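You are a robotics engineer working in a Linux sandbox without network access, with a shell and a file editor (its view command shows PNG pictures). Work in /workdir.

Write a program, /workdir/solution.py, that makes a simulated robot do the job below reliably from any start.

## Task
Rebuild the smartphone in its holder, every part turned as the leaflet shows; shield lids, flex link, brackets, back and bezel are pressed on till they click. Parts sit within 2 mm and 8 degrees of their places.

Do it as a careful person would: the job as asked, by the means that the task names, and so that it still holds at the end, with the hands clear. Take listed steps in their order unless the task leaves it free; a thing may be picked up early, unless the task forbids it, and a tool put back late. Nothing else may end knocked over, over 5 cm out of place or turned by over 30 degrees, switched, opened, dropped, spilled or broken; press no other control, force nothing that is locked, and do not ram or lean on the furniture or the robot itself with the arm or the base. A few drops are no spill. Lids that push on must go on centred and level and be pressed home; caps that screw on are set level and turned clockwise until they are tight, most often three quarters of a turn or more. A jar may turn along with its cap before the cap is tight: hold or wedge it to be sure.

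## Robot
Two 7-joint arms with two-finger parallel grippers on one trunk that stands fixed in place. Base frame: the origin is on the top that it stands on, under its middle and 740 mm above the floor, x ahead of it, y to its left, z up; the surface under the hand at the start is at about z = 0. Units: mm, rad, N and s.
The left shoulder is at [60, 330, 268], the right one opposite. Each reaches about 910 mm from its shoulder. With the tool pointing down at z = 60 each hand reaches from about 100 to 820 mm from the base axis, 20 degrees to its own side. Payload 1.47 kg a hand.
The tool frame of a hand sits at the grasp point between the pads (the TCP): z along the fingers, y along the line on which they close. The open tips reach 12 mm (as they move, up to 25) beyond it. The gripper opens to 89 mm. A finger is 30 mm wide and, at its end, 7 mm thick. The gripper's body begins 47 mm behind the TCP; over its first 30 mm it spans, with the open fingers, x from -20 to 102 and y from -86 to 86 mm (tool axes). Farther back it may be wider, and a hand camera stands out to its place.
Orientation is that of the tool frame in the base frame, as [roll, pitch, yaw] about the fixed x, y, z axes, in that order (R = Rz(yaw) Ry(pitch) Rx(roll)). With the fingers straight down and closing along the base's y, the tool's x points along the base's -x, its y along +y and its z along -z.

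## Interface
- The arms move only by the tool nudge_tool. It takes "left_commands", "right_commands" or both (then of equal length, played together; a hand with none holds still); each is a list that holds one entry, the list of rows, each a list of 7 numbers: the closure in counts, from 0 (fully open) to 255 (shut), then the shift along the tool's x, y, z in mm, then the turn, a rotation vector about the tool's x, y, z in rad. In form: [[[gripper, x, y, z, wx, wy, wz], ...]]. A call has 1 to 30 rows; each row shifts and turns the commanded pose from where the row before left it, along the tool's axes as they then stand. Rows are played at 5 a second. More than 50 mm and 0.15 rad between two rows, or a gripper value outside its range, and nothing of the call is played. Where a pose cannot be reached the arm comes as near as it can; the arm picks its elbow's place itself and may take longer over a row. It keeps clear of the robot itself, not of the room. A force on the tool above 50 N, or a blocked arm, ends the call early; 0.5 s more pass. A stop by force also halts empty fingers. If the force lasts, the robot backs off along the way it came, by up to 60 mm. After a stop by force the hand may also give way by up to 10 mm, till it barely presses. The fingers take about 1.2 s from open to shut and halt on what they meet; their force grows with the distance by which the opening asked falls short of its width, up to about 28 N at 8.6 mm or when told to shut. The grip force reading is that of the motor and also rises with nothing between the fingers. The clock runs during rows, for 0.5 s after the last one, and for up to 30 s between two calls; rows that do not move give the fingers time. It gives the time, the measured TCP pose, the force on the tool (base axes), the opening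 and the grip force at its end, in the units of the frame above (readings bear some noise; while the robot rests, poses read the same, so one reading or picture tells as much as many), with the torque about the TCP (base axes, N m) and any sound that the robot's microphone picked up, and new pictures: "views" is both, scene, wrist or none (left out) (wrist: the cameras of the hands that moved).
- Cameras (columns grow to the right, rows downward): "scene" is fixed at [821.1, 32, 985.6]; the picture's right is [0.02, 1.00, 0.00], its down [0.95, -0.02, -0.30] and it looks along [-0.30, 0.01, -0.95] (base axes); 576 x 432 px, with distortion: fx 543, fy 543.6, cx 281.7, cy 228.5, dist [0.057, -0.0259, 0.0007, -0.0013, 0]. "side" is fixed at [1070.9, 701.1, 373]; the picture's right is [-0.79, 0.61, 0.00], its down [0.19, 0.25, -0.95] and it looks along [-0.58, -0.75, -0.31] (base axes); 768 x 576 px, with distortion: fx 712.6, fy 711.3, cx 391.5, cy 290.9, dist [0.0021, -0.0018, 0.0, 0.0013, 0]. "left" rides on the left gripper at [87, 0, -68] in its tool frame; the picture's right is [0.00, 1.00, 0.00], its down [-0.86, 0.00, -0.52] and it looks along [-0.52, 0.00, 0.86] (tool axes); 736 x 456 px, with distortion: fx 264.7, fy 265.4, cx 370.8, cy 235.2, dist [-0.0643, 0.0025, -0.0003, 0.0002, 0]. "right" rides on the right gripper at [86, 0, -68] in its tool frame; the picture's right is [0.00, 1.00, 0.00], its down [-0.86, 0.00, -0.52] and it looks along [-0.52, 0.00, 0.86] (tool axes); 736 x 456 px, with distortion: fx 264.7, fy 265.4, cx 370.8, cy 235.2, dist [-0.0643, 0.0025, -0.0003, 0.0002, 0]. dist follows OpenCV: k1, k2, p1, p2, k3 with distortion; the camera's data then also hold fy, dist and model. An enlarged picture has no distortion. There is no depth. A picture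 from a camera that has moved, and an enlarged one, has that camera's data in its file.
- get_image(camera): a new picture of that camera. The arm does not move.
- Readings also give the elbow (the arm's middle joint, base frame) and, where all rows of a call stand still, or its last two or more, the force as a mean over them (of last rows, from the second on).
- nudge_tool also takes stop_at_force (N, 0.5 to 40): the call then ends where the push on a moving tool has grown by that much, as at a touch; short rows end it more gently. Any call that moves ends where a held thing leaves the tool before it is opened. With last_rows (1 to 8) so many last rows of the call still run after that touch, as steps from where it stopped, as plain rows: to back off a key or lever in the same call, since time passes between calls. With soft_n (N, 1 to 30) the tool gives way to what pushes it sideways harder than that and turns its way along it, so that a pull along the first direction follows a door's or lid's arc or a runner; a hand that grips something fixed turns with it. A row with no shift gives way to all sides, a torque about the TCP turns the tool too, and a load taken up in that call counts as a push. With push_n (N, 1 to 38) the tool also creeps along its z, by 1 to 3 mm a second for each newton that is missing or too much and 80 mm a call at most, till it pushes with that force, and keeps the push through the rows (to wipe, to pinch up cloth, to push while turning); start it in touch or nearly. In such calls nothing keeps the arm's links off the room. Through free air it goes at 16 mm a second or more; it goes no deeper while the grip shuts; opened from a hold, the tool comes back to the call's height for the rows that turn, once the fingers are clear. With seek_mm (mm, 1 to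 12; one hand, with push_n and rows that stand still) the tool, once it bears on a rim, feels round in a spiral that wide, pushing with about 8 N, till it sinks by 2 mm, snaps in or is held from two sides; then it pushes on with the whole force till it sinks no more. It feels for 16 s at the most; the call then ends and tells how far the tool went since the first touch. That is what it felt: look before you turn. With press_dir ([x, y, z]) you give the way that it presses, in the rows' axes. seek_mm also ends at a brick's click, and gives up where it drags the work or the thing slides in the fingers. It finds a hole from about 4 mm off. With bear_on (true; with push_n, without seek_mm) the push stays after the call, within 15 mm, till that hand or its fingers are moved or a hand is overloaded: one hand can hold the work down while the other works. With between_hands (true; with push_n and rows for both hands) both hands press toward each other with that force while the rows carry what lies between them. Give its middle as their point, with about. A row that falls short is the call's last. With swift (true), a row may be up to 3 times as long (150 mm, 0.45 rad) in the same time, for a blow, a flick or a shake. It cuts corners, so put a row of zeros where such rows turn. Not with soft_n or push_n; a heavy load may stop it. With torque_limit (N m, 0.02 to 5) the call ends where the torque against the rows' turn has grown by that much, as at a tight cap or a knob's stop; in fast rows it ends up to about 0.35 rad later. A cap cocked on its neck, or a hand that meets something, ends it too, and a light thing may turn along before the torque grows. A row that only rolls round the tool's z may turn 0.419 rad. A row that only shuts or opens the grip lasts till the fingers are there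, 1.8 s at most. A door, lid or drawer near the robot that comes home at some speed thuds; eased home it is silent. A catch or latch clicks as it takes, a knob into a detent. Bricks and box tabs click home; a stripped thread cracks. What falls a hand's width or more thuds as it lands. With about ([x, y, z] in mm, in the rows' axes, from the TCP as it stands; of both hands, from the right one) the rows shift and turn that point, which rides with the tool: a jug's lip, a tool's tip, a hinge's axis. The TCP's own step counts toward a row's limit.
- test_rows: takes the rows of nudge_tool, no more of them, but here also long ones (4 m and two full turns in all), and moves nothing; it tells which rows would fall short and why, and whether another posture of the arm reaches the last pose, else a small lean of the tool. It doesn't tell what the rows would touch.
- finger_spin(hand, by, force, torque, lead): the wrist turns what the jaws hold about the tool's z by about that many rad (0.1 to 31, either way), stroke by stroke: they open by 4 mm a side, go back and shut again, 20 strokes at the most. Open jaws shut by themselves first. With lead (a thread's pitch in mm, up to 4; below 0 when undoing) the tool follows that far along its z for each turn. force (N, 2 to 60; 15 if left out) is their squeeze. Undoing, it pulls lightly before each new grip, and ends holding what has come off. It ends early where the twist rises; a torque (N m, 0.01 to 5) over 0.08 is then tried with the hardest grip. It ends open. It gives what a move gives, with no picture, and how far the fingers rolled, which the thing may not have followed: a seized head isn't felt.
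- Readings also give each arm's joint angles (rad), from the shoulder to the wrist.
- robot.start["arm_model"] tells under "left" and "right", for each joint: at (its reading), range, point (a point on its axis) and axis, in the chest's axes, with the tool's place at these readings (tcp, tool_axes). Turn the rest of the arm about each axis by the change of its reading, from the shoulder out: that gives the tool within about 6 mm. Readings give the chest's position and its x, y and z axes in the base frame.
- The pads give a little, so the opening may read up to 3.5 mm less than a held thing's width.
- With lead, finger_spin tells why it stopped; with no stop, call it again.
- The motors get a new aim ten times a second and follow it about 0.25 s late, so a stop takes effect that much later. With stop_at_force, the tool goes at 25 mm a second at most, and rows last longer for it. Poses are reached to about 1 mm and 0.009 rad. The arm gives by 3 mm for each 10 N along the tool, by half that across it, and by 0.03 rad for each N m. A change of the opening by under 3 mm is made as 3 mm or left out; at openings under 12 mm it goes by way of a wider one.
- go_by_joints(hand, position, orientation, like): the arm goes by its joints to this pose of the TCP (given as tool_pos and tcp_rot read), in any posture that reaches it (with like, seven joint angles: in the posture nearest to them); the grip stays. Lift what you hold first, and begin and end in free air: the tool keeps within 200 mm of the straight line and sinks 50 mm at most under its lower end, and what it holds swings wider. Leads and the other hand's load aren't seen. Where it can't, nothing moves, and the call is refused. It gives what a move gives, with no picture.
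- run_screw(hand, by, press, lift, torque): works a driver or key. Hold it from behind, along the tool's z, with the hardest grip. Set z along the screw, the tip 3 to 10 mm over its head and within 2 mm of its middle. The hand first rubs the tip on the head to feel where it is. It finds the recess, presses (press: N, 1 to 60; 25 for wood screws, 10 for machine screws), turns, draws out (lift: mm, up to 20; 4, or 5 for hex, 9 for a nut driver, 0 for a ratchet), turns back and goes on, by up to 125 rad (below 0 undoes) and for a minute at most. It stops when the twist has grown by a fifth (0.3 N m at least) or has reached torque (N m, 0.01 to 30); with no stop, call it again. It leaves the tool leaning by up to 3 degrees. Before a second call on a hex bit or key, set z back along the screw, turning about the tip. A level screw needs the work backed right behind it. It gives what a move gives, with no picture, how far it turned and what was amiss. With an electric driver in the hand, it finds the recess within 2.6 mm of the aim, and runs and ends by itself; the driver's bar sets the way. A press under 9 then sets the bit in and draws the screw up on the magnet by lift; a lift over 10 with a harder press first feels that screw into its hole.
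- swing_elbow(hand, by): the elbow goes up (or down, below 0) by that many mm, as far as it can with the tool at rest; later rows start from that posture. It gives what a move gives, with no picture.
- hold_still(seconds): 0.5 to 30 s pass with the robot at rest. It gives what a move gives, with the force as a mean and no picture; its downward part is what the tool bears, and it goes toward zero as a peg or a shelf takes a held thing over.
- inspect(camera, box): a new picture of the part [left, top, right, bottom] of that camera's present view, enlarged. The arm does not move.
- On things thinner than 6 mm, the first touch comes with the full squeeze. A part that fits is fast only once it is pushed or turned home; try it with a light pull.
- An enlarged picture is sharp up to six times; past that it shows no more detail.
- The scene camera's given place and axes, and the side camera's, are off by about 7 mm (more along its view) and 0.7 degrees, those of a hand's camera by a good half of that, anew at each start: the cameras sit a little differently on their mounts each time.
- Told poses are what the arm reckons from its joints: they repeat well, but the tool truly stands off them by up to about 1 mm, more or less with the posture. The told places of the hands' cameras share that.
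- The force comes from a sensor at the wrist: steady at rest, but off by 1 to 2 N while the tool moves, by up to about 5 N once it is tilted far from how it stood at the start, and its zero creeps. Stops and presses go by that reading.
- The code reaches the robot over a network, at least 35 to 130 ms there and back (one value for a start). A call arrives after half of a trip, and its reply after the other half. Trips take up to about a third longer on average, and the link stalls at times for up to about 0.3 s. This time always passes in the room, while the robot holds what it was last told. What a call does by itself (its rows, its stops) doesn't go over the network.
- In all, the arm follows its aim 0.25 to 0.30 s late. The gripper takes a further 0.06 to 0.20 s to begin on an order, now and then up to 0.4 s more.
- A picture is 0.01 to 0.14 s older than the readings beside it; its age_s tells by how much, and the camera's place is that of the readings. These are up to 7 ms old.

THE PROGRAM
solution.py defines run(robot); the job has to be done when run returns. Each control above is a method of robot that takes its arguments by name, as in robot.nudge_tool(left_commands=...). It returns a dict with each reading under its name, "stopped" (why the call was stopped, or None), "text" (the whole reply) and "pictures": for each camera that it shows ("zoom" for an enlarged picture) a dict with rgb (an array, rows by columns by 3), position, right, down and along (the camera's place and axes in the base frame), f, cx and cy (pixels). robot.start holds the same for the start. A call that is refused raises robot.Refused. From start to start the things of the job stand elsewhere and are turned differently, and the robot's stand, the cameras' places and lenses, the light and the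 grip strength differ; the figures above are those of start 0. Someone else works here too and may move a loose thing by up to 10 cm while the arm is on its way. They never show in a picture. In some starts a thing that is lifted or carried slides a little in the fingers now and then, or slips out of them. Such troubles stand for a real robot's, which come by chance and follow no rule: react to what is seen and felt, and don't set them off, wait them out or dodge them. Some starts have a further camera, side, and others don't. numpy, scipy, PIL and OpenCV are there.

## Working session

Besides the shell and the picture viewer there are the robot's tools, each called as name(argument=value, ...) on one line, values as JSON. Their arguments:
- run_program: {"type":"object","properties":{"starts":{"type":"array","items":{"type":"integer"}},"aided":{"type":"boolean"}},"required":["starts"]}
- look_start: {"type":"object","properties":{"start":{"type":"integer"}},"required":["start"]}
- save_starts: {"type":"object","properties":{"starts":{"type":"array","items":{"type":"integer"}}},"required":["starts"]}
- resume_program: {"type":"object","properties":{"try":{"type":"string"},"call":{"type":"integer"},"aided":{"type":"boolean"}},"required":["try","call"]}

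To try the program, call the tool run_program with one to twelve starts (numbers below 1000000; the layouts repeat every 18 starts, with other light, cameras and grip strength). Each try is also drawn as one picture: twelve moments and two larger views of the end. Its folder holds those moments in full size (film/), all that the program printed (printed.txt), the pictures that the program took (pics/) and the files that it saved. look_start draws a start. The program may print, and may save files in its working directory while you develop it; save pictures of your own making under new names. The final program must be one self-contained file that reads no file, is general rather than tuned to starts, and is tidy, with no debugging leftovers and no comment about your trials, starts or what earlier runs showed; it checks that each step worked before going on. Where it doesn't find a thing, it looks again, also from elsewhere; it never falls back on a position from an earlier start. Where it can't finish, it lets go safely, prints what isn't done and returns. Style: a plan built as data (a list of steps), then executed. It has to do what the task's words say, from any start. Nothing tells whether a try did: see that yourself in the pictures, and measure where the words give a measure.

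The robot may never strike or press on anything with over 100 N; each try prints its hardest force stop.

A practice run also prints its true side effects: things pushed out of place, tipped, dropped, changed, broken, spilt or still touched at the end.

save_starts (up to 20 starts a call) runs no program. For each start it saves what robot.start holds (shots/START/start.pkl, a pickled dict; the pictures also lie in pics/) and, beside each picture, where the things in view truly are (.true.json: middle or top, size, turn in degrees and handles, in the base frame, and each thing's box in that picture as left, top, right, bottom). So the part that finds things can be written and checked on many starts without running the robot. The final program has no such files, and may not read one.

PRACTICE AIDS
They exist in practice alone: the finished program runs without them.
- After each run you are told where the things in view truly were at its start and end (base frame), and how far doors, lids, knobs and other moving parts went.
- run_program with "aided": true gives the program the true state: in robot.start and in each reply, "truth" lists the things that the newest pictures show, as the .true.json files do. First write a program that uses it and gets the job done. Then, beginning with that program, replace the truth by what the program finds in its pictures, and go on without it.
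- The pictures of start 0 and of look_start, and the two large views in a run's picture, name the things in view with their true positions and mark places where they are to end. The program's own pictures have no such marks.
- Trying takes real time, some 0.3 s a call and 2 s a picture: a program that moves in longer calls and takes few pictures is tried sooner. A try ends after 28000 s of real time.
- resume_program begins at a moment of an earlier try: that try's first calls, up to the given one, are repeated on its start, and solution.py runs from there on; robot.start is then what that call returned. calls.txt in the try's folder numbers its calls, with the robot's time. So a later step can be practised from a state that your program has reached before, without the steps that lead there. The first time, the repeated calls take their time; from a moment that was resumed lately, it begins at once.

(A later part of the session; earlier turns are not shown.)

```bash
cd /workdir && cat src/g_bench.py
```

```text
# ---------------------------------------------------------------- the bench: arms, leaflet and holder

STATIONS = (110, -110, 330, -330, 550, -550)
OTHER_STATIONS = (10, 220, -220, 440, -440)
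NEAR, FAR, STRIP = 270, 730, 110


class Bench:
    """Knows where the holder stands and what is in it. One arm works at a time, and the other is parked."""

    def __init__(self, robot):
        self.arms = [Arm(robot, side) for side in ("left", "right")]
        self.arm, self.parked = self.arms[0], set()
        self.frames, self.seated = {}, []

    @property
    def frame(self):
        """The frame's pose, as the working arm has it."""
        return self.frames[self.arm]

    @property
    def mat(self):
        return self.frame.p[2] - FRAME_HEIGHT

    @property
    def riders(self):
        return [(part.shape, Pose(part.seat)) for part in self.seated]

    @property
    def other(self):
        return next(arm for arm in self.arms if arm is not self.arm)

    @property
    def tippy(self):
        return [part.shape.bounds(Pose(part.seat)) for part in self.seated if part.tippy]

    def built(self, frame=Pose(), without=None):
        return FRAME.blocks(frame) + [b for part in self.seated if part is not without
                                      for b in part.shape.blocks(frame @ Pose(part.seat))]

    def on_holder(self, place, margin=0):
        return np.all(np.abs(self.frame.inv(place)[:2]) < FRAME.size[:2] / 2 + margin)

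    def behind_leaflet(self, place):
        across, _, out = self.arm.leaflet.pose.inv(place)
        return abs(across) < self.arm.leaflet.half[0] + 30 and out < self.arm.leaflet.half[2] + 2

    def mistaken(self, sighting):
        """Whether what was seen is in truth the leaflet or a part in its seat."""
        place = self.frame.inv(sighting.middle)
        return self.behind_leaflet(sighting.middle) or any(
            np.linalg.norm(place - part.seat - part.shape.middle) < 3
            or not part.shape.boxes[0].placed(Pose(part.seat)).distance(place) for part in self.seated)

    def use(self, arm):
        for other in self.arms:
            if other is not arm:
                self.park(other)
        self.parked.discard(arm)
        self.arm = arm
        return arm

    def easiest(self, options):
        """The cost, arm and choice of the best of the options, each a cost, the tool poses it needs and a choice."""
        winner = np.inf, None, None
        for cost, tools, choice in sorted(options, key=lambda option: option[0]):
            for arm in self.arms:
                total = cost + 0.2 * (arm is not self.arm)
                for tool in tools:
                    strain = arm.strain(tool) if total < winner[0] else 0
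                    total += strain if strain < HOPELESS else np.inf
                if total < winner[0]:
                    winner = total, arm, choice
        return winner

    def arm_for(self, y):
        """The working arm if that line of the table suits it, else the other."""
        return self.use(self.arm if y * self.arm.sign > -60 else self.other)

    def park(self, arm):
        if arm not in self.parked:
            arm.travel(upright(360, 480 * arm.sign, 360, np.pi + 0.4 * arm.sign))
            self.parked.add(arm)

    def overview(self, y, reach):
        """A picture of the strip of table across y, from high above."""
        arm = self.arm
        arm.set_opening(FULL_WIDTH)
        arm.face(np.array([(NEAR + FAR) / 2, y, 0]), np.pi + arm.sign * np.pi / 2 * np.array(SIGNS), 300, 0, -0.33)
        return arm.look([(x, y + s * reach, 0) for x in (NEAR, FAR) for s in SIGNS], 0)

    def find_leaflet(self):
        """Learn where the leaflet stands, which the arms have to keep clear of."""
        arm = self.arm
        for x, y, z in ((330, 130, 450), (380, 220, 480), (380, 150, 400)):
            arm.travel(upright(x, y, z, np.pi, 0.25))
            view = arm.look([(250, side, height) for side in (-400, 600) for height in (0, 300)])
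            sheet, score = find_sheet(view)
            log('leaflet', fmt(sheet), round(score, 2)); keep('leaf', view, P=sheet)  # DEV
            if score > 0.5:
                for each in self.arms:
                    each.leaflet = block(sheet, (-210, -155, -8), (210, 148.5, 0))
                return
        raise Setback("the leaflet was not found")

    def find_holder(self):
        arm = self.use(self.arm)
        for y in arm.sign * np.array([80, -120, 280, 0]):
            plan = Plan(self.overview(y, 200), ((NEAR + FAR) / 2, y, FRAME_HEIGHT + 4), (280, 240), 1.6)
            guess = plan.search(HOLDER, [flat(*plan.middle, yaw) for yaw in spread(2 * np.pi, 0.04)], 1)[0][1]
            arm.face(guess.p, arm.outward(guess.p) + np.array([0, -1, 1]), 230, 0.1)
            view = arm.look_at(FRAME, guess, 25)
            frame, score = max((find_frame_near(view, guess.moved(0, yaw * Z), self.riders) for yaw in (0, np.pi)),
                               key=lambda item: item[1])
            log('holder', fmt(guess), fmt(frame), round(score, 2)); keep('holder', view, F=frame)  # DEV
            if score > 0.65:
                self.frames = self.frames or dict.fromkeys(self.arms, flat(*guess.p, frame.yaw))
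                return self.note_frame(frame)
        raise Setback("the holder was not found")

    def note_frame(self, seen):
        """The holder is loose: follow its slide over the mat."""
        slide = flat(*seen.p[:2], 0, seen.yaw) @ flat(*self.frame.p[:2], 0, self.frame.yaw).inv
        self.frames = {arm: slide @ frame for arm, frame in self.frames.items()}

    def sight_frame(self, view, blocks=()):
        """The frame's exact pose in a close view, or None where the holder has gone."""
        def fitted(start):
            return fit([view], FRAME, start, (1, 1, 0.06, 0.001, 0.001, 0.003), (9, 5, 2.5, 1.5), blocks, self.riders)

        frame, score = fitted(self.frame)
        if score < 0.7:
            starts = (self.frame @ flat(x, y, 0) for x in (-1.5, 0, 1.5) for y in (-1.5, 0, 1.5))
            frame, score = max(map(fitted, starts), key=lambda item: item[1])
        if apart(frame.p, self.frame.p) > 0.8:
            frame, score = fitted(Pose((*frame.p[:2], self.frame.p[2]), frame.R))
        log('   frame', frame.p - self.frame.p, round(np.degrees(wrap(frame.yaw - self.frame.yaw)), 2), round(score, 2))  # DEV
        if score < 0.5:
            keep('noframe', view, F=frame)  # DEV
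            return None
        self.note_frame(frame)
        return frame

    def tied(self, view, blocks=()):
        """The view in the frame's axes, or None where the holder has gone."""
        frame = self.sight_frame(view, blocks)
        return frame and view.relative_to(frame)

    def examine(self, part=None):
        """Views of a part's seat, or of the whole frame, from aslant and from straight above (frame axes)."""
        arm = self.use(self.arm)
        shape, seat = (part or BACK).shape, Pose((part or BACK).seat)
        arm.set_opening(FULL_WIDTH)
        for _ in range(2):
            place, views = self.frame @ seat, []
            yaws = heading(arm.aim) + np.array([0, 1, -1, 2]) * np.pi / 2 if part else place.yaw + np.array([0, np.pi])
            for slant in (0.55, 0):
                arm.face(place(shape.middle), yaws, 140 + shape.radius / 3, slant)
                views.append(self.tied(arm.look_at(shape, place, 35 - shape.radius / 4), shape.blocks(place) if part else ()))
                if views[-1]: keep('after' if part else 'review', views[-1], part=(part or BACK).name, P=seat)  # DEV
            if all(views):
                return views
            self.find_holder()
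        raise Setback("the holder keeps moving")

    def sight_seat(self, views, part):
        """How far a part is from its seat, as the views have it; infinite where it does not show there."""
        blocks, found = self.built(without=part), []
        for shift in (0 * Z, *(2 * sign * axis + Z for axis in (X, Y) for sign in SIGNS)):
            seen, score = fit(views, part.shape, Pose(part.seat + shift), (1, 1, 1, 0.1, 0.1, 0.1), (9, 5, 3, 2, 1.5), blocks)
            found.append((score * colour_score(views, part.shape, seen, blocks) ** 0.7 - 0.08 * shift.any(), seen))
        score, seen = max(found, key=lambda item: item[0])
        log('  seat', part.name, fmt(Pose(part.seat).inv @ seen), round(part.offset(seen), 2), round(score, 2))  # DEV
        return part.offset(seen) if score > 0.35 else np.inf

    def displaced(self):
        """The parts that lie loose and uncovered in the frame and have left their seats."""
        views = self.examine()
        loose = [part for part in self.seated if not part.clicks and views[-1].sees(
            part.corners() + part.seat + part.shape.size[2] * Z, self.built(without=part)).mean() > 0.6]
        return [part for part in loose if self.sight_seat(views, part) > 1.15]

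    def calibrate(self, side):
        """Learn where a hand's camera sits by looking at the frame from all round, and where its tips end."""
        arm = self.use(next(arm for arm in self.arms if arm.side == side))
        stations = [(-2.4, 0.3, 0.55, 170), (-1.9, 0, 0.7, 135), (-1.3, -0.35, -0.1, 150), (-0.6, 0, 0.25, 230),
                    (0.1, 0, 0.7, 130), (0.7, 0.3, 0.55, 190), (1.3, -0.35, -0.1, 150), (2.2, 0, 0.7, 135)]
        arm.set_opening(FULL_WIDTH)
        edges = []
        for wrist, pitch, slant, distance in stations:
            tools = (arm.viewpoint(self.frame.p, arm.outward(self.frame.p) + wrist, distance, s, pitch)
                     for s in (slant, slant - 0.3, slant + 0.3))
            tool = next((tool for tool in tools if arm.strain(tool) < 2.5), None)
            if tool:
                arm.travel(tool)
                view = arm.look_at(FRAME, self.frame)
                seen, score = find_frame_near(view, self.frame)
                log('  cal view', seen.p - self.frame.p, round(score, 2))  # DEV
                if score > 0.7 and apart(seen.p, self.frame.p) < 18:
                    edges.append(find_edges(view, FRAME, seen, 1.5))
        if len(edges) < 5:
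            self.find_holder()
            raise Setback(f"the {side} camera saw too little of the frame")
        self.frames[arm] = solve_camera(arm, self.frame, edges)
        log('cal', fmt(self.frame), arm.camera.p, arm.zoom, len(edges))  # DEV

    def gauge_tips(self):
        """Touch the frame, to learn where the finger tips are in the camera's pictures."""
        arm = self.arm
        arm.set_opening(0)
        arm.travel(min((self.frame @ upright(14, -14, tip_length(0) + 4, k * np.pi / 2) for k in (1, 3)), key=arm.strain))
        touched = arm.feel(7, stride=1)
        frame = self.sight_frame(arm.look_at(FRAME, self.frame))
        tips = arm.pose((0, 0, tip_length(0)))
        arm.set_opening(10)
        arm.rise(20)
        if not (touched and frame):
            self.find_holder()
            raise Setback("the finger tips missed the frame")
        arm.tip_error = frame.inv(tips)[2]
        log('tip error', arm.tip_error)  # DEV
```

```bash
cd /workdir && cat src/e_sight.py; cat tmp/t_lean.py; cat tmp/t_ch.py; cat tmp/stands.py; cat mkres.py x_resume.py
```

```text
# ---------------------------------------------------------------- finding things in pictures

def edge_field(image, floor):
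    """The direction of the edges at each pixel, as the doubled angle's cosine and sine; faint ones count for less."""
    gx, gy = (cv2.Sobel(image, cv2.CV_32F, *d, scale=1 / 8) for d in ((1, 0), (0, 1)))
    tensor = cv2.GaussianBlur(np.dstack([np.sum(gy * gy - gx * gx, 2), -np.sum(2 * gx * gy, 2)]), (0, 0), 0.6)
    return tensor / (np.linalg.norm(tensor, axis=2, keepdims=True) + floor)


def doubled(direction):
    angle = 2 * np.arctan2(direction[..., 1], direction[..., 0])
    return np.stack([np.cos(angle), np.sin(angle)], -1)


def shifted(chart, shifts):
    """Copies of a map, each read from further along by one of the shifts."""
    margin = np.abs(shifts).max()
    windows = np.lib.stride_tricks.sliding_window_view(np.pad(chart, margin), chart.shape)
    return windows[tuple((margin + shifts).T[::-1])]


class Plan:
    """A piece of a view, redrawn as seen from above on the level of its middle."""

    def __init__(self, view, middle, half, pitch):
        self.view, self.middle, self.pitch = view, np.array(middle, float), pitch
        self.count = (np.broadcast_to(half, 2) / pitch).astype(int)
        x, y = np.meshgrid(*((np.arange(-2 * n, 2 * n + 2) - 0.5) * pitch / 2 for n in self.count))
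        pixels = view.project(self.middle + np.dstack([x, y, 0 * x]))
        image = cv2.resize(np.sqrt(view.sample(pixels) + 10), None, fx=0.5, fy=0.5, interpolation=cv2.INTER_AREA)
        self.image = cv2.GaussianBlur(image, (0, 0), 0.6)
        self.seen = view.inside(pixels[::2, ::2]) & ~view.hidden(pixels[::2, ::2])
        self.field = edge_field(self.image, 0.06) * self.seen[..., None]

    def place(self, cell):
        return self.middle + np.array([*(cell - self.count) * self.pitch, 0])

    @property
    def slope(self):
        """How far a thing seems to move over the plan for each mm that it rises."""
        sight = self.middle - self.view.pose.p
        return sight[:2] / -sight[2]

    def match(self, shape, pose):
        """How well the edges of the shape, as it lies in the plan's middle, suit each place of the plan."""
        eye = self.view.pose.p
        index, points, _ = shape.contour(pose, eye)
        ends = [pose(points + t * shape.along[index]) for t in (0, 0.1)]
        a, b = (eye + (e - eye) * (self.middle[2] - eye[2]) / (e[:, 2:] - eye[2]) for e in ends)
        cells = np.round((a - self.middle)[:, :2] / self.pitch).astype(int)
        half = np.abs(cells).max(0)
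        kernel = np.zeros((2 * half[1] + 1, 2 * half[0] + 1, 2), np.float32)
        np.add.at(kernel, tuple((cells + half).T[::-1]), doubled(b - a) / len(a))
        padded = cv2.copyMakeBorder(self.field, half[1], half[1], half[0], half[0], cv2.BORDER_CONSTANT)
        return cv2.matchTemplate(padded, kernel, cv2.TM_CCORR)

    def search(self, shape, poses, keep=2, others=()):
        """The best matches among the poses, each shifted anywhere in the plan, as (score, pose).

        With plans of the same place from other views, the poses also slide along this view's line of sight.
        """
        rises, found = spread(28, 2 * self.pitch) if others else np.zeros(1), []
        shifts = [np.round(np.outer(rises, plan.slope - self.slope) / self.pitch).astype(int) for plan in others]
        for pose in poses:
            pose = pose.moved((self.middle - pose(shape.middle)) * (1, 1, 0))
            stack = sum((shifted(plan.match(shape, pose), shift) for plan, shift in zip(others, shifts)),
                        self.match(shape, pose)[None])
            for _ in range(keep):
                level, row, column = np.unravel_index(stack.argmax(), stack.shape)
                shift = self.place(np.array([column, row])) - self.middle + rises[level] * np.r_[-self.slope, 1]
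                found.append((stack[level, row, column] / (1 + len(others)), pose.moved(shift)))
                stack[tuple(slice(max(0, i - n), i + n + 1) for i, n in ((level, 1), (row, 4), (column, 4)))] = -1
        return sorted(found, key=lambda item: -item[0])

    def shows(self, colour):
        return np.sum(likeness(colour, self.image[self.seen] ** 2 - 10) > 0.5) > 10

    def beside(self, blocks, margin):
        """A map (0 or 1) of what is seen other than the blocks and a margin round them."""
        chart, eye = self.seen.astype(np.uint8), self.view.pose.p
        for corners in map(Block.corners, blocks):
            shadow = eye + (corners - eye) * (self.middle[2] - eye[2]) / (corners[:, 2:] - eye[2])
            outline = cv2.convexHull(np.round((shadow - self.middle)[:, :2] / self.pitch + self.count).astype(np.int32))
            cv2.fillConvexPoly(chart, outline, 0)
            cv2.polylines(chart, [outline], True, 0, int(2 * margin / self.pitch))
        return chart

    def spots(self, known):
        """Places beside the known blocks where edges of several directions lie close together, as round a small thing."""
        field = edge_field(self.image, 0.4) * self.beside(known, 2.5)[..., None]
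        mass = cv2.GaussianBlur(np.linalg.norm(field, axis=2), (0, 0), 6.5)
        mass -= np.linalg.norm(cv2.GaussianBlur(field, (0, 0), 6.5), axis=2)
        peaks = (mass > 0.1) & (mass == cv2.dilate(mass, np.ones((9, 9))))
        return [self.place(cell[::-1]) for cell in np.argwhere(peaks)]

    @cached_property
    def matted(self):
        """A map of what has the mat's colour."""
        return likeness("white", self.image.reshape(-1, 3) ** 2 - 10).reshape(self.seen.shape) > 0.4

    def bare(self, step):
        """Places on the bare mat, each with its distance from the nearest edge of anything."""
        plain = self.matted & self.seen & (np.linalg.norm(edge_field(self.image, 0.4), axis=2) < 0.15)
        room = cv2.distanceTransform(np.pad(plain, 1).astype(np.uint8), cv2.DIST_L2, 5)[1:-1, 1:-1] * self.pitch
        cells = step * np.argwhere(room[::step, ::step] > 18)
        return [(self.place(cell[::-1]), room[tuple(cell)]) for cell in cells]

    def mat(self, own):
        """A map (0 or 1) of the mat round the block own, a little enlarged."""
        chart = (self.matted & (self.beside([own], 1) == self.seen)).astype(np.uint8)
        return cv2.dilate(cv2.morphologyEx(chart, cv2.MORPH_OPEN, np.ones((9, 9))), np.ones((7, 7)))

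    def clutter(self, own):
        """A map (0 or 1) of the things with sharp edges, other than the block own; shadows are too soft to count."""
        fine, coarse = (cv2.GaussianBlur(self.image.mean(2), (0, 0), mm / self.pitch) for mm in (0.4, 1))
        edges = cv2.morphologyEx((np.abs(fine - coarse) > 0.16) * self.beside([own], 3), cv2.MORPH_OPEN, np.ones((2, 2)))
        return cv2.morphologyEx(edges, cv2.MORPH_CLOSE, np.ones((int(7 / self.pitch) + 1,) * 2))

    def sample(self, chart, points):
        cells = np.round((points - self.middle)[:, :2] / self.pitch + self.count).astype(int)
        return chart[tuple(np.clip(cells, 0, 2 * self.count).T[::-1])]


@dataclass(eq=False)
class Sighting:
    """Where a part seems to lie, and how well (0 to 1) the pictures bear that out."""
    part: Part
    pose: Pose
    score: float
    marks: float = np.nan

    @property
    def middle(self):
        return self.pose(self.part.shape.middle)

    @property
    def span(self):
        """The heights of its lowest and its highest point."""
        return np.sort(self.pose(self.part.solid)[:, 2])[[0, -1]]

    def covers(self, place, margin=2.0):
        bounds = self.part.shape.bounds(self.pose)
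        return np.all(np.abs(bounds.pose.inv((*place[:2], self.middle[2]))) < np.maximum(bounds.half + margin, 1))

    def rivals(self, other):
        return apart(self.middle, other.middle) < 7 or self.covers(other.middle) or other.covers(self.middle)


def sort_out(sightings):
    """The best sighting of each part, with no two of them in one place."""
    chosen = {}
    for sighting in sorted(sightings, key=lambda s: -s.score):
        if sighting.part not in chosen and not any(map(sighting.rivals, chosen.values())):
            chosen[sighting.part] = sighting
    return chosen


LEVEL, OVERTURNED = (0, 0), (np.pi, np.pi)
ASKEW = (0.01, 1.0), (1.0, 2.2), (2.2, 3.13), OVERTURNED


def attitudes(part, step, band):
    """The turns in which a part may lie, tipped about one of its edges by an angle within the band."""
    level = band[0] == band[1]
    for axis in (X,) if level else {1: (X, Y, -X, -Y), 2: (X, Y), 4: (X,)}[part.turns]:
        length = part.shape.size[:2] @ np.abs(axis[1::-1])
        for lean in np.linspace(0, np.pi, 1 + 8 * int(np.ceil(length / 50))):
            if band[0] <= lean <= band[1] and length * np.sin(lean) < 45:
                for yaw in spread(2 * np.pi / (part.turns if level else 1), step):
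                    yield turn(yaw * Z) @ turn(lean * axis)


def recognise(views, part, middle, half, band=LEVEL, blocks=(), tries=2, floor=-np.inf):
    """The best sightings of a part whose middle lies within half of the given one."""
    shape, level = part.shape, band[0] == band[1]
    breadth = np.sqrt(shape.size[0] * shape.size[1]) / 36 if views[1:] else shape.radius / 28
    pitch = float(np.clip(breadth, 0.4, 2)) * (1 if level else 1.3)
    plans = [Plan(view, middle + shape.size[2] / 2 * Z, np.add(half, shape.radius), pitch) for view in views]
    colours = [piece.colour for piece in shape.pieces[:3 if band is LEVEL else 1] if any(HUES.get(piece.colour, ()))]
    if not all(any(plan.shows(colour) for plan in plans) for colour in colours):
        return []
    poses = [Pose(middle - R @ shape.middle, R) for R in attitudes(part, min(2.6 * pitch / shape.radius, 0.2), band)]
    matches = [(score, pose) for score, pose in plans[0].search(shape, poses, 1 + len(views), plans[1:])
               if pose(part.solid)[:, 2].min() > floor - 3 * pitch]
    matches = [(score * colour_score(views, shape, pose), pose) for score, pose in matches[:(15 if level else 25) * tries]]
    starts, found = [], []
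    for score, pose in sorted(matches, key=lambda item: -item[0]):
        if score > 0.12 and len(starts) < tries and all(
                np.linalg.norm(pose.p - q.p) + shape.radius * np.linalg.norm(pose.R - q.R) > 6 * pitch for q in starts):
            starts.append(pose)
    for pose in starts:
        lean, reaches = (0.005, (6, 3, 2, 1.5)) if level else (0.2, (9, 6, 4, 3, 2, 1.5))
        pose, _ = fit(views, shape, pose, (3, 3, 3, lean, lean, 0.2), reaches, blocks)
        score, marks = edges_shown(views, shape, pose, blocks)
        shown = max(view.sees(pose(shape.point), blocks, 0).mean() for view in views)
        score *= min(1, shown / 0.55) * colour_score(views, shape, pose, blocks) ** 0.7
        found.append(Sighting(part, pose, score, marks))
    return sorted(found, key=lambda sighting: -sighting.score)


def search_near(view, shape, pose, within, pitch=0.4):
    """The pose, shifted sideways by up to within to where the view shows the shape best."""
    level = pose(shape.middle) + shape.size[2] / 2 * Z
    return Plan(view, level, shape.radius + within, pitch).search(shape, [pose], 1)[0]


def find_sheet(view):
    """The leaflet, which leans back between the robot and the mat."""
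    shifts = np.array([(x, y, 0) for x in range(220, 400, 6) for y in range(-360, 361, 6)])
    found = []
    for yaw in np.arange(-0.3, 0.31, 0.025):
        pose = flat(0, 0, 0, yaw) @ SHEET_LEAN
        a, b = (view.project(pose(SHEET.point + t * SHEET.along) + shifts[:, None]) for t in (0, 1))
        field = cv2.remap(view.field, a.astype(np.float32), None, cv2.INTER_LINEAR)
        scores = np.sum(field * doubled(b - a), 2).mean(1)
        found.append((scores.max(), pose.moved(shifts[scores.argmax()])))
    return fit([view], SHEET, max(found, key=lambda item: item[0])[1], (10, 10, 3, 0.01, 0.01, 0.05))


def find_frame_near(view, guess, riders=()):
    """The frame's pose as one view has it, whose camera may be a centimetre off its told place."""
    found = [Plan(view, guess.p + dz * Z, 130, 1.0).search(HOLDER, [guess.moved(dz * Z)], 1)[0]
             for dz in range(-12, 13, 3)]
    tries = sorted(found, key=lambda item: -item[0])[:3]
    return max((fit([view], FRAME, pose, (5, 5, 5, 0.02, 0.02, 0.05), (8, 5, 3, 2, 1.5), riders=riders)
                for _, pose in tries), key=lambda item: item[1])


def solve_camera(arm, frame, edges):
    """Set where the hand's camera truly sits from views of the frame's edges; gives the frame's pose."""
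    def misses(x):
        for e in edges:
            e.view.correct(arm.camera @ Pose(x[6:9], turn(x[9:12])), 1 + x[12])
        return np.concatenate([e.misses(frame.moved(x[:3] + own, x[3:6]))
                               for e, own in zip(edges, x[13:].reshape(-1, 3))])

    x = np.zeros(13 + 3 * len(edges))
    for scale in (5, 2, 0.5, 0.3):
        x = solve(misses, x, np.concatenate([e.weight * e.trust for e in edges]),
                  lambda y: np.r_[y[6:9] / 10, y[12] / 0.003, y[13:] / 0.1], scale)
    arm.camera, arm.zoom = arm.camera @ Pose(x[6:9], turn(x[9:12])), 1 + x[12]
    return frame.moved(x[:3], x[3:6])
import pickle,time,numpy as np, sys, solution as S
exec(open('tmp/t_mock.py').read().split("SN=pickle")[0].split('\n',1)[1])
by={p.name:p for p in PARTS}
def setup(N):
    r=Fake(); b=Bench(r); s=Stock(b)
    for a,(cam,zoom,tip,fr) in zip(b.arms,N['arms']):
        a.camera,a.zoom,a.tip_error=Pose(*cam),zoom,tip; b.frames[a]=Pose(*fr); a.leaflet=Block(Pose(*N['leaf'][0]),np.array(N['leaf'][1]))
    b.seated=[by[n] for n in N['seated']]
    s.leads=[Sighting(by[n],Pose(*p),sc) for n,p,sc in N['leads']]; s.bare=[(np.array(p),x) for p,x in N['bare']]
    return r,b,s
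if __name__=='__main__':
  for run,q,sw in (('047_start16',[1.31,0.86,0.02,1.72,-1.67,1.35,2.57],(-97.9,-4.4,0)),('047_start4',[-0.42,1.03,0.3,1.51,0.98,1.51,-2.48],(17,96.5,0))):
    r,b,s=setup(pickle.load(open(f'runs/{run}/snaps.pkl','rb'))[0]); a=b.arms[0]; q=np.array(q)
    print(run,'leaflet',fmt(a.leaflet.pose),'room',a.chain.room(q,a.leaflet))
    m,rad=a.chain.balls(q); print((a.leaflet.distance(m)-rad).round())
    t=a.chain.tool(q)
    for k in (0,.5,1):
        for sv in (-.6,-.3,0,.3,.6):
            j=a.chain.solve(t.moved(k*np.array(sw)),sv)
            print(k,sv,None if j is None else (j,round(a.chain.room(j,a.leaflet))))
import pickle,time,numpy as np, sys, solution as S
exec(open('tmp/t_mock.py').read().split("SN=pickle")[0].split('\n',1)[1])
from lv import loadlog, BY
def mkv(z):
    v=View.__new__(View); v.pose=Pose(*z['pose']); v.f=z['f']; v.centre=z['centre']; v.rgb=cv2.imdecode(z['rgb'],1).astype(np.float32); v.size=np.array(v.rgb.shape[1::-1]); v.blocks=[Block(Pose(p,R),h) for p,R,h in z.get('blocks',[])]; v.tool=Pose(*z['tool']); return v
by={p.name:p for p in PARTS}
run=sys.argv[1]; SN=pickle.load(open(f'runs/{run}/snaps.pkl','rb')); A=loadlog('runs/'+run)
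def setup(N):
    r=Fake(); b=Bench(r); s=Stock(b)
    for a,(cam,zoom,tip,fr) in zip(b.arms,N['arms']):
        a.camera,a.zoom,a.tip_error=Pose(*cam),zoom,tip; b.frames[a]=Pose(*fr); a.leaflet=Block(Pose(*N['leaf'][0]),np.array(N['leaf'][1]))
    b.seated=[by[n] for n in N['seated']]
    s.leads=[Sighting(by[n],Pose(*p),sc) for n,p,sc in N['leads']]; s.bare=[(np.array(p),x) for p,x in N['bare']]
    return r,b,s
for i in map(int,sys.argv[2:]):
    z=A[i]; part=by[z['part']]; r,b,s=setup([N for N in SN if N['part']==part.name][-1]); f=Fitter(b,s,part); t=time.process_time()
    si=Sighting(part,Pose(*z['P']),.8); print('---',i,z['tag'],si.middle,round(np.degrees(si.pose.tilt)))
    try:
        c=f.choose(si,mkv(z))
        if isinstance(c,Grasp): print('    G',fmt(si.pose@c.tool),'cpu',round(time.process_time()-t,1))
    except Setback as e: print(e)
from lv import *
import glob
best={}
order=[p.name for p in PARTS]
for run in sorted(glob.glob('runs/049_start*'))[:8]+['runs/047_start4','runs/047_start13']:
    SN=pickle.load(open(run+'/snaps.pkl','rb')); A=loadlog(run); st=SN[-1]['stands']
    cur=0
    for i,z in enumerate(A):
        if z['tag'] in('seat',): cur=max(cur,order.index(z['part'])+1)
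        for n,p in st.items():
            if order.index(n)<cur or ('047' in run and i>len(A)*.8 and n in('back','bezel')):
                P=Pose(*p); eye=np.array(z['pose'][0]); R=np.array(z['pose'][1]); d=P.p-eye; q=d@R
                if q[2]<50 or z['tag'] in('after','review'): continue
                px=z['centre']+z['f']*q[:2]/q[2]; m=(BY[n].shape.radius*.9+5)*z['f']/q[2]
                if m<px[0]<736-m and m<px[1]<456-m:
                    sc=min(z['f'],1590)/q[2]*(abs(d[2])/np.linalg.norm(d))**3
                    v=mk(z)
                    if v.sees(P(BY[n].corners())).all(): best.setdefault(n,[]).append((sc,run,i,z,P))
ims=[]
for n in order:
    for sc,run,i,z,P in sorted(best.get(n,[]),key=lambda t:-t[0])[:2]:
        v=mk(z); h=45 if n!='back' else 80; g=np.linspace(-h,h,360); x,y=np.meshgrid(g,-g)
        im=v.sample(v.project(P(np.dstack([x,y,0*x])))); im=np.ascontiguousarray(np.clip((im-im.mean())*2+128,0,255).astype(np.uint8))
        for k in range(-80,81,10):
            u=int((k+h)/2/h*359); cv2.line(im,(u,0),(u,8 if k else 20),(255,0,0)); cv2.line(im,(0,u),(8 if k else 20,u),(255,0,0))
        c=BY[n].corners()[[0,1,3,2]]; cv2.polylines(im,[np.int32(np.c_[(c[:,0]+h),(h-c[:,1])]/2/h*359)],True,(0,160,0),1)
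        cv2.putText(im,f'{n} {run[-2:]}:{i}',(25,30),0,.55,(255,0,0),1); ims.append(im)
show('a',tile(ims,5)); print(len(ims))
# mkres.py RUN TIME TO [extra files]: builds solution.py to resume at the attempt that began at TIME; prints the call number
import sys,pickle,os
run,t,to=sys.argv[1],float(sys.argv[2]),sys.argv[3]
S=min(pickle.load(open(f'runs/{run}/snaps.pkl','rb')),key=lambda s:abs(s['t']-t))
n=max(int(l.split()[0]) for l in open(f'runs/{run}/calls.txt') if l[0].isdigit() and float(l.split()[1])<=S['t']+.06 and 'inspect' not in l)
open('tmp/x_state.py','w').write(f'\nS={S!r}\nTO={to!r}\n')
os.system('sh b.sh tmp/x_state.py x_resume.py '+' '.join(sys.argv[4:])); print(S['part'],S['t'],'call',n)

MODEL={'left': {'at': [0.64438, -0.42377, -0.2995, 2.29511, -0.12776, 1.25559, -2.73144], 'range': [[-3.05433, 3.05433], [-2.02458, 2.05949], [-3.05433, 3.05433], [-0.05236, 3.15905], [-3.05433, 3.05433], [-1.65806, 3.10669], [-3.05433, 3.05433]], 'point': [[60.0, 330.0, 0.0], [60.0, 330.0, 0.0], [-36.3, 402.4, 267.1], [9.5, 387.3, 287.7], [334.0, 257.1, 254.8], [334.0, 257.1, 254.8], [403.7, 226.8, 157.8]], 'axis': [[0.0, 0.0, -1.0], [0.6007, 0.7994, 0.0], [0.3288, -0.247, -0.9115], [0.3591, 0.9254, -0.1213], [-0.8721, 0.379, 0.3097], [0.3985, 0.9172, -0.0001], [-0.0003, 0.0003, 1.0]], 'slides': [False, False, False, False, False, False, False], 'tcp': [403.8, 226.7, 8.0], 'tool_axes': [[-1.0, -0.0003, -0.0003], [-0.0003, 1.0, -0.0003], [0.0003, -0.0003, -1.0]]}, 'right': {'at': [1.43658, -0.44, -0.89797, 2.20034, -0.35954, 1.24704, -2.43526], 'range': [[-3.05433, 3.05433], [-2.02458, 2.05949], [-3.05433, 3.05433], [-0.05236, 3.15905], [-3.05433, 3.05433], [-1.65806, 3.10669], [-3.05433, 3.05433]], 'point': [[60.0, -330.0, 0.0], [60.0, -330.0, 0.0], [43.3, -453.7, 265.1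], [87.9, -429.8, 279.1], [370.1, -224.7, 238.9], [370.1, -224.7, 238.9], [428.0, -175.4, 141.9]], 'axis': [[0.0, 0.0, 1.0], [-0.991, 0.1339, 0.0], [-0.057, -0.4221, 0.9048], [-0.5228, 0.7847, 0.3331], [0.7211, 0.6155, -0.3181], [-0.6494, 0.7605, -0.0006], [0.0003, -0.0005, -1.0]], 'slides': [False, False, False, False, False, False, False], 'tcp': [428.0, -175.5, -7.9], 'tool_axes': [[-1.0, -0.0005, -0.0003], [-0.0005, 1.0, -0.0005], [0.0003, -0.0005, -1.0]]}}

class Proxy:
    def __init__(s,r):
        s.r=r; s.start=dict(r.start); s.start.setdefault('arm_model',MODEL)
        s.start['pictures']={h:r.get_image(camera=h)['pictures'][h] for h in('left','right')}
    def __getattr__(s,n): return getattr(s.r,n)
_plan=make_plan
def make_plan(bench,stock):
    by={p.name:p for p in PARTS}
    for a,(cam,zoom,tip,fr) in zip(bench.arms,S['arms']):
        a.camera,a.zoom,a.tip_error=Pose(*cam),zoom,tip; bench.frames[a]=Pose(*fr); a.leaflet=Block(Pose(*S['leaf'][0]),np.array(S['leaf'][1]))
        if a.side==S['arm']: bench.arm=a
    bench.seated=[by[n] for n in S['seated']]
    stock.leads=[Sighting(by[n],Pose(*p),sc) for n,p,sc in S['leads']]; stock.stands={by[n]:Pose(*p) for n,p in S['stands'].items()}; stock.bare=[(np.array(p),r) for p,r in S['bare']]
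    plan=_plan(bench,stock); names=[s[0] for s in plan]
    return [s for s in plan[names.index('fit the '+S['part']):names.index('fit the '+TO)+1] if s[0][8:] not in S['seated']]
_run=run
def run(robot): _run(Proxy(robot))
```

```bash
cd /workdir && cp -r src old/src_0645b 2>/dev/null; grep -n -i "lean" runs/049_start71/printed.txt | head; grep -n -i "lean" runs/049_start71/log.txt | head -5; ls runs/049_start71; cat tmp/t_mock.py | head -40; cat x_base.py
```

```text
627:      TEXT 1435.3 the left upper arm leant on something, up to 29 N
628:      TEXT 1436.5 the left upper arm leant on something, up to 28 N
630:      TEXT 1438.6 the left upper arm leant on something, up to 27 N
643:      TEXT 1643.0 the left upper arm leant on something, up to 22 N
644:      TEXT 1644.2 the left upper arm leant on something, up to 21 N
calls.txt
film
film.png
log.txt
log0.pkl
log1.pkl
pics
printed.txt
snaps.pkl
solution.py
import pickle,time,numpy as np, solution as S
from solution import *
S.say=lambda *a,**k: print(*a,**k)
st=pickle.load(open('shots/1/start.pkl','rb'))
class Refused(Exception): pass
class Fake:
    Refused=Refused
    def __init__(s): s.start=st; s.r=dict(st); s.r.update(stopped=None,text=''); s.ch={h:Chain(st,h) for h in('left','right')}; s.hold=None
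    def pose(s,h): return Pose(s.r[h+'_tool_pos'],Rotation.from_euler('xyz',s.r[h+'_tcp_rot']).as_matrix())
    def setp(s,h,p): s.r=dict(s.r); s.r[h+'_tool_pos']=p.p; s.r[h+'_tcp_rot']=Rotation.from_matrix(p.R).as_euler('xyz')
    def nudge_tool(s,**k):
        h='left' if 'left_commands' in k else 'right'; p=s.pose(h)
        for r in k[h+'_commands'][0]:
            assert np.linalg.norm(r[1:4])<=50 and np.linalg.norm(r[4:])<=.15 and 0<=r[0]<=255,r
            p=p@Pose(r[1:4],turn(r[4:]))
        s.setp(h,p); w=88.8*(1-r[0]/255)
        s.r[h+'_width']=max(w,s.hold or 0); s.r[h+'_grip_force']=16*(s.hold is not None and w<s.hold)
        return s.r
    def go_by_joints(s,hand,position,orientation,like):
        s.setp(hand,Pose(position,Rotation.from_euler('xyz',orientation).as_matrix())); s.r[hand+'_joint angles']=like; return s.r
    def inspect(s,camera,box): return dict(pictures=dict(zoom=dict(rgb=np.full((456,736,3),150,np.uint8),f=265*736/(box[2]-box[0]),cx=368,cy=228)))
SN=pickle.load(open('runs/037_start37/snaps.pkl','rb'))
by={p.name:p for p in PARTS}
def setup(k):
    N=SN[k]; r=Fake(); b=Bench(r); s=Stock(b)
    for a,(cam,zoom,tip,fr) in zip(b.arms,N['arms']):
        a.camera,a.zoom,a.tip_error=Pose(*cam),zoom,tip; b.frames[a]=Pose(*fr); a.leaflet=Block(Pose(*N['leaf'][0]),np.array(N['leaf'][1]))
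    b.seated=[by[n] for n in N['seated']]
    s.leads=[Sighting(by[n],Pose(*p),sc) for n,p,sc in N['leads']]; s.bare=[(np.array(p),x) for p,x in N['bare']]
    return r,b,s
for part,R,place in [(FLEX,turn(np.pi*X),(480,200)),(MAIN_CAMERA,turn(np.pi*X),(480,200)),(EARPIECE,turn(np.pi/2*X),(520,-200)),(BEZEL,turn(np.pi*X),(480,200)),(BACK,turn(np.pi*X),(480,250)),(BATTERY,turn(np.pi*X),(480,250)),(MAIN_BOARD,turn(np.pi*X),(480,250)),(SILVER_BRACKET,turn(np.pi/2*X),(480,250)),(SILVER_BRACKET,turn(np.pi*X),(480,250)),(BACK,np.eye(3),None),(SMALL_LID,np.eye(3),None)]:
    r,b,s=setup(3); f=Fitter(b,s,part); t=time.process_time()
    if place: pose=Pose((*place,0),R); pose=pose.moved((b.mat-part.shape.bounds(pose).corners()[:,2].min())*Z)
    else: pose=b.frame@Pose((55+part.shape.size[0]/2+1,0,-26))
    si=Sighting(part,pose,.9); b.arm.face(pose.p,[np.pi],200,0); v=b.arm.look([pose.p],80)
    print('=====',part.name,round(np.degrees(pose.tilt)))
    c=f.choose(si,v); print('  cpu',round(time.process_time()-t,1))
    if isinstance(c,Grasp):
        b.arm.travel(pose@c.tool); f.held=c.tool.inv; r.hold=c.width; b.arm.grip(c.width-2)
        try: f.set_aside(c.tips)


import pickle,time,sys,re
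np.set_printoptions(precision=2,suppress=True,linewidth=200)
def fmt(p): return f'{p.p} {np.degrees(rotvec_of(p.R)).round(1)}'
LOG=[]
OUT=[]
def say(*a,**k):
    if not OUT: OUT.append(open('log.txt','w'))
    print(*a,**k,file=OUT[0],flush=True)
BACKS=[]
def log(*a):
    if 'SETBACK' in str(a[0]) or a[0]=='DROP': BACKS.append((SNAPS[-1]['part'][:8] if SNAPS else '')+':'+str(a[1])[-22:])
    say(*[re.sub(r'array\(|np.float64\(','(',str(x)) for x in a])
def keep(tag,v,**k):
    LOG.append(dict(tag=tag,rgb=cv2.imencode('.jpg',np.clip(v.rgb,0,255).astype(np.uint8),[1,92])[1],pose=(v.pose.p,v.pose.R),f=v.f,centre=v.centre,tool=(v.tool.p,v.tool.R),blocks=[(b.pose.p,b.pose.R,b.half) for b in v.blocks],**{n:(x.p,x.R) if isinstance(x,Pose) else x for n,x in k.items()}))
    if tag not in('zoom',): say(f'[{len(LOG)-1}]',end='')
SEEN=set()
def odd(r):
    for l in r['text'].split('\n'):
        if not re.match(r'(t:|left_|right_|chest|truth|(left|right) joints allow)',l) and 'changed by as much as was asked' not in l:
            k=re.sub(r'[-\d.]+','#',l)
            if k not in SEEN or re.search('heard|leant|left the tool|stopped|short',l): SEEN.add(k); say('      TEXT',r.get('t'),l[:300])
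SNAPS=[]
def pp(p): return (p.p.tolist(),p.R.tolist())
def snap(f):
    b,s=f.bench,f.stock; t=max(a.reply.get('t',0) for a in b.arms)
    SNAPS.append(dict(t=t,part=f.part.name,arm=b.arm.side,arms=[(pp(a.camera),float(a.zoom),float(a.tip_error),pp(b.frames[a])) for a in b.arms],leaf=(pp(b.arm.leaflet.pose),b.arm.leaflet.half.tolist()),
      seated=[p.name for p in b.seated],leads=[(l.part.name,pp(l.pose),float(l.score)) for l in s.leads],stands={p.name:pp(q) for p,q in s.stands.items()},bare=[(p.tolist(),float(r)) for p,r in s.bare]))
    return t
real_run=run
def run(robot):
    t0=time.time(); c0=time.process_time()
    try: real_run(robot)
    finally: [pickle.dump(LOG[i:i+400],open(f'log{i//400}.pkl','wb')) for i in range(0,len(LOG),400)]; pickle.dump(SNAPS,open('snaps.pkl','wb')); print('real',round(time.time()-t0),'cpu',round(time.process_time()-c0),len(BACKS),'setbacks',*BACKS[:6],sep=' | ')
TRUTH=[]; T0=[time.time()]; CAP=[7000]
class Spy:
    def __init__(s,r): s.r=r
    def __getattr__(s,n): return getattr(s.r,n)
    def inspect(s,**k):
        if time.time()-T0[0]>CAP[0]: raise RuntimeError('practice time cap')
        r=s.r.inspect(**k); TRUTH[:]=r.get('truth') or []
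        if isinstance(r.get('truth'),dict): TRUTH[:]=r['truth'].get('things',[])
        return r
_keep=keep; LASTT={}
def keep(tag,v,**k):
    _keep(tag,v,**k)
    if tag in('comb','close','after') and 'part' in k:
        t=next((t for t in TRUTH if k['part'] in t['name']),None)
        if t: LOG[-1]['truth']=t
        s=t and f"{t['centre']} tilt {t['tilt']} yaw {t['yaw']}"
        if TRUTH and tag!='after' and LASTT.get(k['part'])!=s: LASTT[k['part']]=s; say(' truth',s)
_run0=run
def run(robot): T0[0]=time.time(); _run0(Spy(robot))
```

```bash
cd /workdir && grep -n "def headroom" -A14 src/*.py; grep -n "def block" -A8 src/*.py; grep -n "^class Block" -A32 src/a_geom.py src/b_model.py | cut -d- -f3- | head -50; grep -n "^class Box" -A30 src/b_model.py
```

```text
src/a_geom.py:98:    def headroom(self, points, margin):
src/a_geom.py-99-        """How far the points can sink before one that is within margin of the box's outline meets its top."""
src/a_geom.py-100-        local = flat(*self.pose.p, self.pose.yaw).inv
src/a_geom.py-101-        half = np.abs(local.R @ self.pose.R) @ self.half
src/a_geom.py-102-        q = local(points)
src/a_geom.py-103-        return np.min(q[np.all(np.abs(q[:, :2]) < half[:2] + margin, axis=1), 2], initial=np.inf) - half[2]
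src/a_geom.py-104-
src/a_geom.py-105-
src/a_geom.py:106:def headroom(points, blocks, margin):
src/a_geom.py-107-    middle = points.mean(0)
src/a_geom.py-108-    radius = np.linalg.norm(points - middle, axis=1).max() + 2 * margin
src/a_geom.py-109-    return min((b.headroom(points, margin) for b in blocks
src/a_geom.py-110-                if np.hypot(*(b.pose.p - middle)[:2]) < radius + np.linalg.norm(b.half)), default=np.inf)
src/a_geom.py-111-
src/a_geom.py-112-
src/a_geom.py-113-def block(pose, lo, hi):
src/a_geom.py-114-    lo, hi = np.array(lo, float), np.array(hi, float)
src/a_geom.py-115-    return Block(pose @ Pose((lo + hi) / 2), np.abs(hi - lo) / 2)
src/a_geom.py-116-
src/a_geom.py-117-
src/a_geom.py-118-class View:
src/a_geom.py-119-    """An undistorted picture from a hand's camera, with the boxes that stand before it."""
src/a_geom.py-120-
src/a_geom.py:113:def block(pose, lo, hi):
src/a_geom.py-114-    lo, hi = np.array(lo, float), np.array(hi, float)
src/a_geom.py-115-    return Block(pose @ Pose((lo + hi) / 2), np.abs(hi - lo) / 2)
src/a_geom.py-116-
src/a_geom.py-117-
src/a_geom.py-118-class View:
src/a_geom.py-119-    """An undistorted picture from a hand's camera, with the boxes that stand before it."""
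src/a_geom.py-120-
src/a_geom.py-121-    def __init__(self, picture, tool, camera, zoom, blocks):
--
src/b_model.py:127:    def blocks(self, pose):
src/b_model.py-128-        return [box.placed(pose) for box in self.boxes]
src/b_model.py-129-
src/b_model.py-130-    def contour(self, pose, eye):
src/b_model.py-131-        """Index, place and outward direction (own axes) of the edge points that show from an eye.
src/b_model.py-132-
src/b_model.py-133-        Where the shape does not lie face up, the creases between its lit and its shaded faces count too.
src/b_model.py-134-        """
src/b_model.py-135-        eye = pose.inv(eye)
--
src/h_stock.py:22:    def blocks(self, without):
src/h_stock.py-23-        return [b for part, lead in sort_out(self.leads).items() if part is not without and lead.score > SURE
src/h_stock.py-24-                for b in part.shape.blocks(lead.pose)]
src/h_stock.py-25-
src/h_stock.py-26-    def forget(self, part):
src/h_stock.py-27-        self.leads = [lead for lead in self.leads if lead.part is not part]
src/h_stock.py-28-
src/h_stock.py-29-    def expect_near(self, part, place):
src/h_stock.py-30-        """The part has left the place where it lay and is now somewhere round this one."""
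src/a_geom.py:77:class Block:
    """An oriented box that hides things or stands in the way."""
    pose: Pose
    half: np.ndarray

    def corners(self):
        return self.pose(np.array(list(itertools.product((-1, 1), repeat=3))) * self.half)

    def distance(self, points):
        return np.linalg.norm(np.maximum(np.abs(self.pose.inv(points)) - self.half, 0), axis=-1)

    def crossed(self, points, eye, margin=0.0):
        """Which of the lines from the points to the eye pass through the box."""
        local = self.pose.inv
        a = local(points)
        d = local(eye) - a
        d[np.abs(d) < 1e-9] = 1e-9
        t = np.stack([(s * (self.half + margin) - a) / d for s in (-1, 1)])
        enter, leave = t.min(0).max(1), t.max(0).min(1)
        return (enter < leave) & (leave > 0) & (enter < 1)

    def headroom(self, points, margin):
        """How far the points can sink before one that is within margin of the box's outline meets its top."""
        local = flat(*self.pose.p, self.pose.yaw).inv
        half = np.abs(local.R @ self.pose.R) @ self.half
        q = local(points)
        return np.min(q[np.all(np.abs(q[:, :2]) < half[:2] + margin, axis=1), 2], initial=np.inf) - half[2]


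def headroom(points, blocks, margin):
    middle = points.mean(0)
    radius = np.linalg.norm(points - middle, axis=1).max() + 2 * margin
    return min((b.headroom(points, margin) for b in blocks
6:class Box:
7-    """A solid piece of a thing; bevel is the radius of its edges, corner that of its outline."""
8-    x: float
9-    y: float
10-    w: float
11-    h: float
12-    z0: float
13-    z1: float
14-    colour: str = None
15-    bevel: float = 0.0
16-    corner: float = 0.0
17-    outline: bool = True
18-
19-    def placed(self, pose):
20-        return block(pose, (self.x - self.w / 2, self.y - self.h / 2, self.z0),
21-                     (self.x + self.w / 2, self.y + self.h / 2, self.z1))
22-
23-
24-@dataclass
25-class Mark:
26-    """A patch on a thing: a rectangle, or a disc of diameter w where h is None; a disc may stand proud."""
27-    x: float
28-    y: float
29-    w: float
30-    h: float
31-    z: float
32-    colour: str = None
33-    sides: str = "+x-x+y-y"
34-    proud: float = 0.0
35-    facing: int = 1     # -1 on the underside
36-
```

```bash
cd /workdir && sed -n 620,646p runs/049_start71/log.txt | cut -c1-330; grep -n " 143[0-9]\.[0-9]\| 164[0-9]\.[0-9]" runs/049_start71/calls.txt | cut -c1-300; grep -l "leant" runs/*/log.txt runs/*/printed.txt 2>/dev/null
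```

```text
[213]survey 317.03961431117165 49 [('silver br', ([465., 240.]), (0.93)), ('back', ([455., 420.]), (0.82)), ('black bra', ([400., 240.]), (0.8)), ('bezel', ([597., 431.]), (0.79))]
[218][219][220]  close flex link [ 652.83 -503.76   14.38] [('flex link', ([ 642.64, -520.48,   16.57]), 61, (0.17), (0.0))]
[221][222][223]  close flex link [ 387.77 -502.63   14.17] [('flex link', ([ 398.54, -503.41,    4.18]), 64, (0.11), (0.0))]
[224][225][226]  close flex link [ 295.2  -125.74   14.18] [('flex link', ([ 286.83, -123.05,   19.42]), 155, (0.03), (0.0))]
[227]comb [522.11  79.54   3.92] [(([426.,  76.,  17.]), 119, (0.37), (0.0)), (([420.,  75.,   5.]), 118, (0.37), (0.25))]
[228][229][230]  close flex link [ 600.37 -503.43   14.45] [('flex link', ([ 600.14, -521.74,   13.43]), 58, (0.06), (0.0))]
[231]   jump cost 3.2 [([-0.48,  0.89,  0.3 ,  1.06, -0.25,  1.22,  0.12])] [707.91 540.38 121.55]
      TEXT 1435.3 the left upper arm leant on something, up to 29 N
      TEXT 1436.5 the left upper arm leant on something, up to 28 N
[232]   jump cost 3.6 [([-0.35,  0.86,  0.  ,  1.07,  0.  ,  1.21,  1.17])] [700.4  560.85 121.55]
      TEXT 1438.6 the left upper arm leant on something, up to 27 N
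[233]  close flex link [705.44 542.88  14.7 ] [('flex link', ([714.96, 523.44,   3.56]), 152, (0.13), (0.0))]
[234][235][236]  close flex link [705.7  -90.01  14.17] [('flex link', ([714.33, -71.77,   1.64]), 180, (0.09), (0.0))]
[237]survey 330 50 [('silver br', ([465., 239.]), (0.87)), ('bezel', ([597., 431.]), (0.79)), ('black bra', ([400., 240.]), (0.76)), ('back', ([455., 420.]), (0.75))]
[242][243][244]  close flex link [706.14 348.    13.54] [('flex link', ([670.28, 338.94,   8.32]), 102, (0.17), (0.0))]
[245][246][247]  close flex link [659.46  32.75  14.06] [('flex link', ([616.47,  56.6 ,   7.75]), 121, (0.07), (0.25))]
[248][249][250]  close flex link [479.43 319.71  15.02] [('flex link', ([480.51, 319.5 ,   8.93]), 90, (0.59), (0.35))]
[251]survey 110 52 []
[255][256][257]  close flex link [313.82 203.76  13.84] []
[258][259][260]  close flex link [771.97  37.48  14.59] [('flex link', ([776.7 ,  21.19,  19.5 ]), 74, (0.12), (0.0))]
[261][262][263]  close flex link [773.51 141.19  14.39] [('flex link', ([776.97, 169.15,  16.21]), 91, (0.18), (0.0))]
[264]survey 550 52 []
[268]   jump cost 3.2 [([-0.48,  0.89,  0.3 ,  1.06, -0.25,  1.22,  0.12])] [708.48 541.13 120.82]
      TEXT 1643.0 the left upper arm leant on something, up to 22 N
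      TEXT 1644.2 the left upper arm leant on something, up to 21 N
[269]   jump cost 3.7 [([-0.35,  0.87,  0.  ,  1.07,  0.  ,  1.21,  1.17])] [700.96 561.6  120.82]
      TEXT 1646.3 the left upper arm leant on something, up to 20 N
1003:1003 1432.2 s go_by_joints
1004:1004 1433.8 s nudge_tool
1005:1005 1433.8 s inspect
1006:1006 1435.3 s go_by_joints
1007:1007 1436.5 s nudge_tool
1008:1008 1436.5 s inspect
1009:1009 1438.6 s go_by_joints
1099:1099 1641.5 s nudge_tool
1100:1100 1641.5 s inspect
1101:1101 1643.0 s go_by_joints
1102:1102 1644.2 s nudge_tool
1103:1103 1644.3 s inspect
1104:1104 1646.3 s go_by_joints
1105:1105 1647.5 s nudge_tool
1106:1106 1647.5 s inspect
runs/037_start47/log.txt
runs/039_start15/log.txt
runs/040_start15/log.txt
runs/047_start16/log.txt
runs/047_start4/log.txt
runs/049_start71/log.txt
runs/022_start0/printed.txt
runs/023_start0/printed.txt
runs/023_start16/printed.txt
runs/026_start3/printed.txt
runs/027_start0/printed.txt
runs/029_start19/printed.txt
runs/029_start23/printed.txt
runs/029_start27/printed.txt
```

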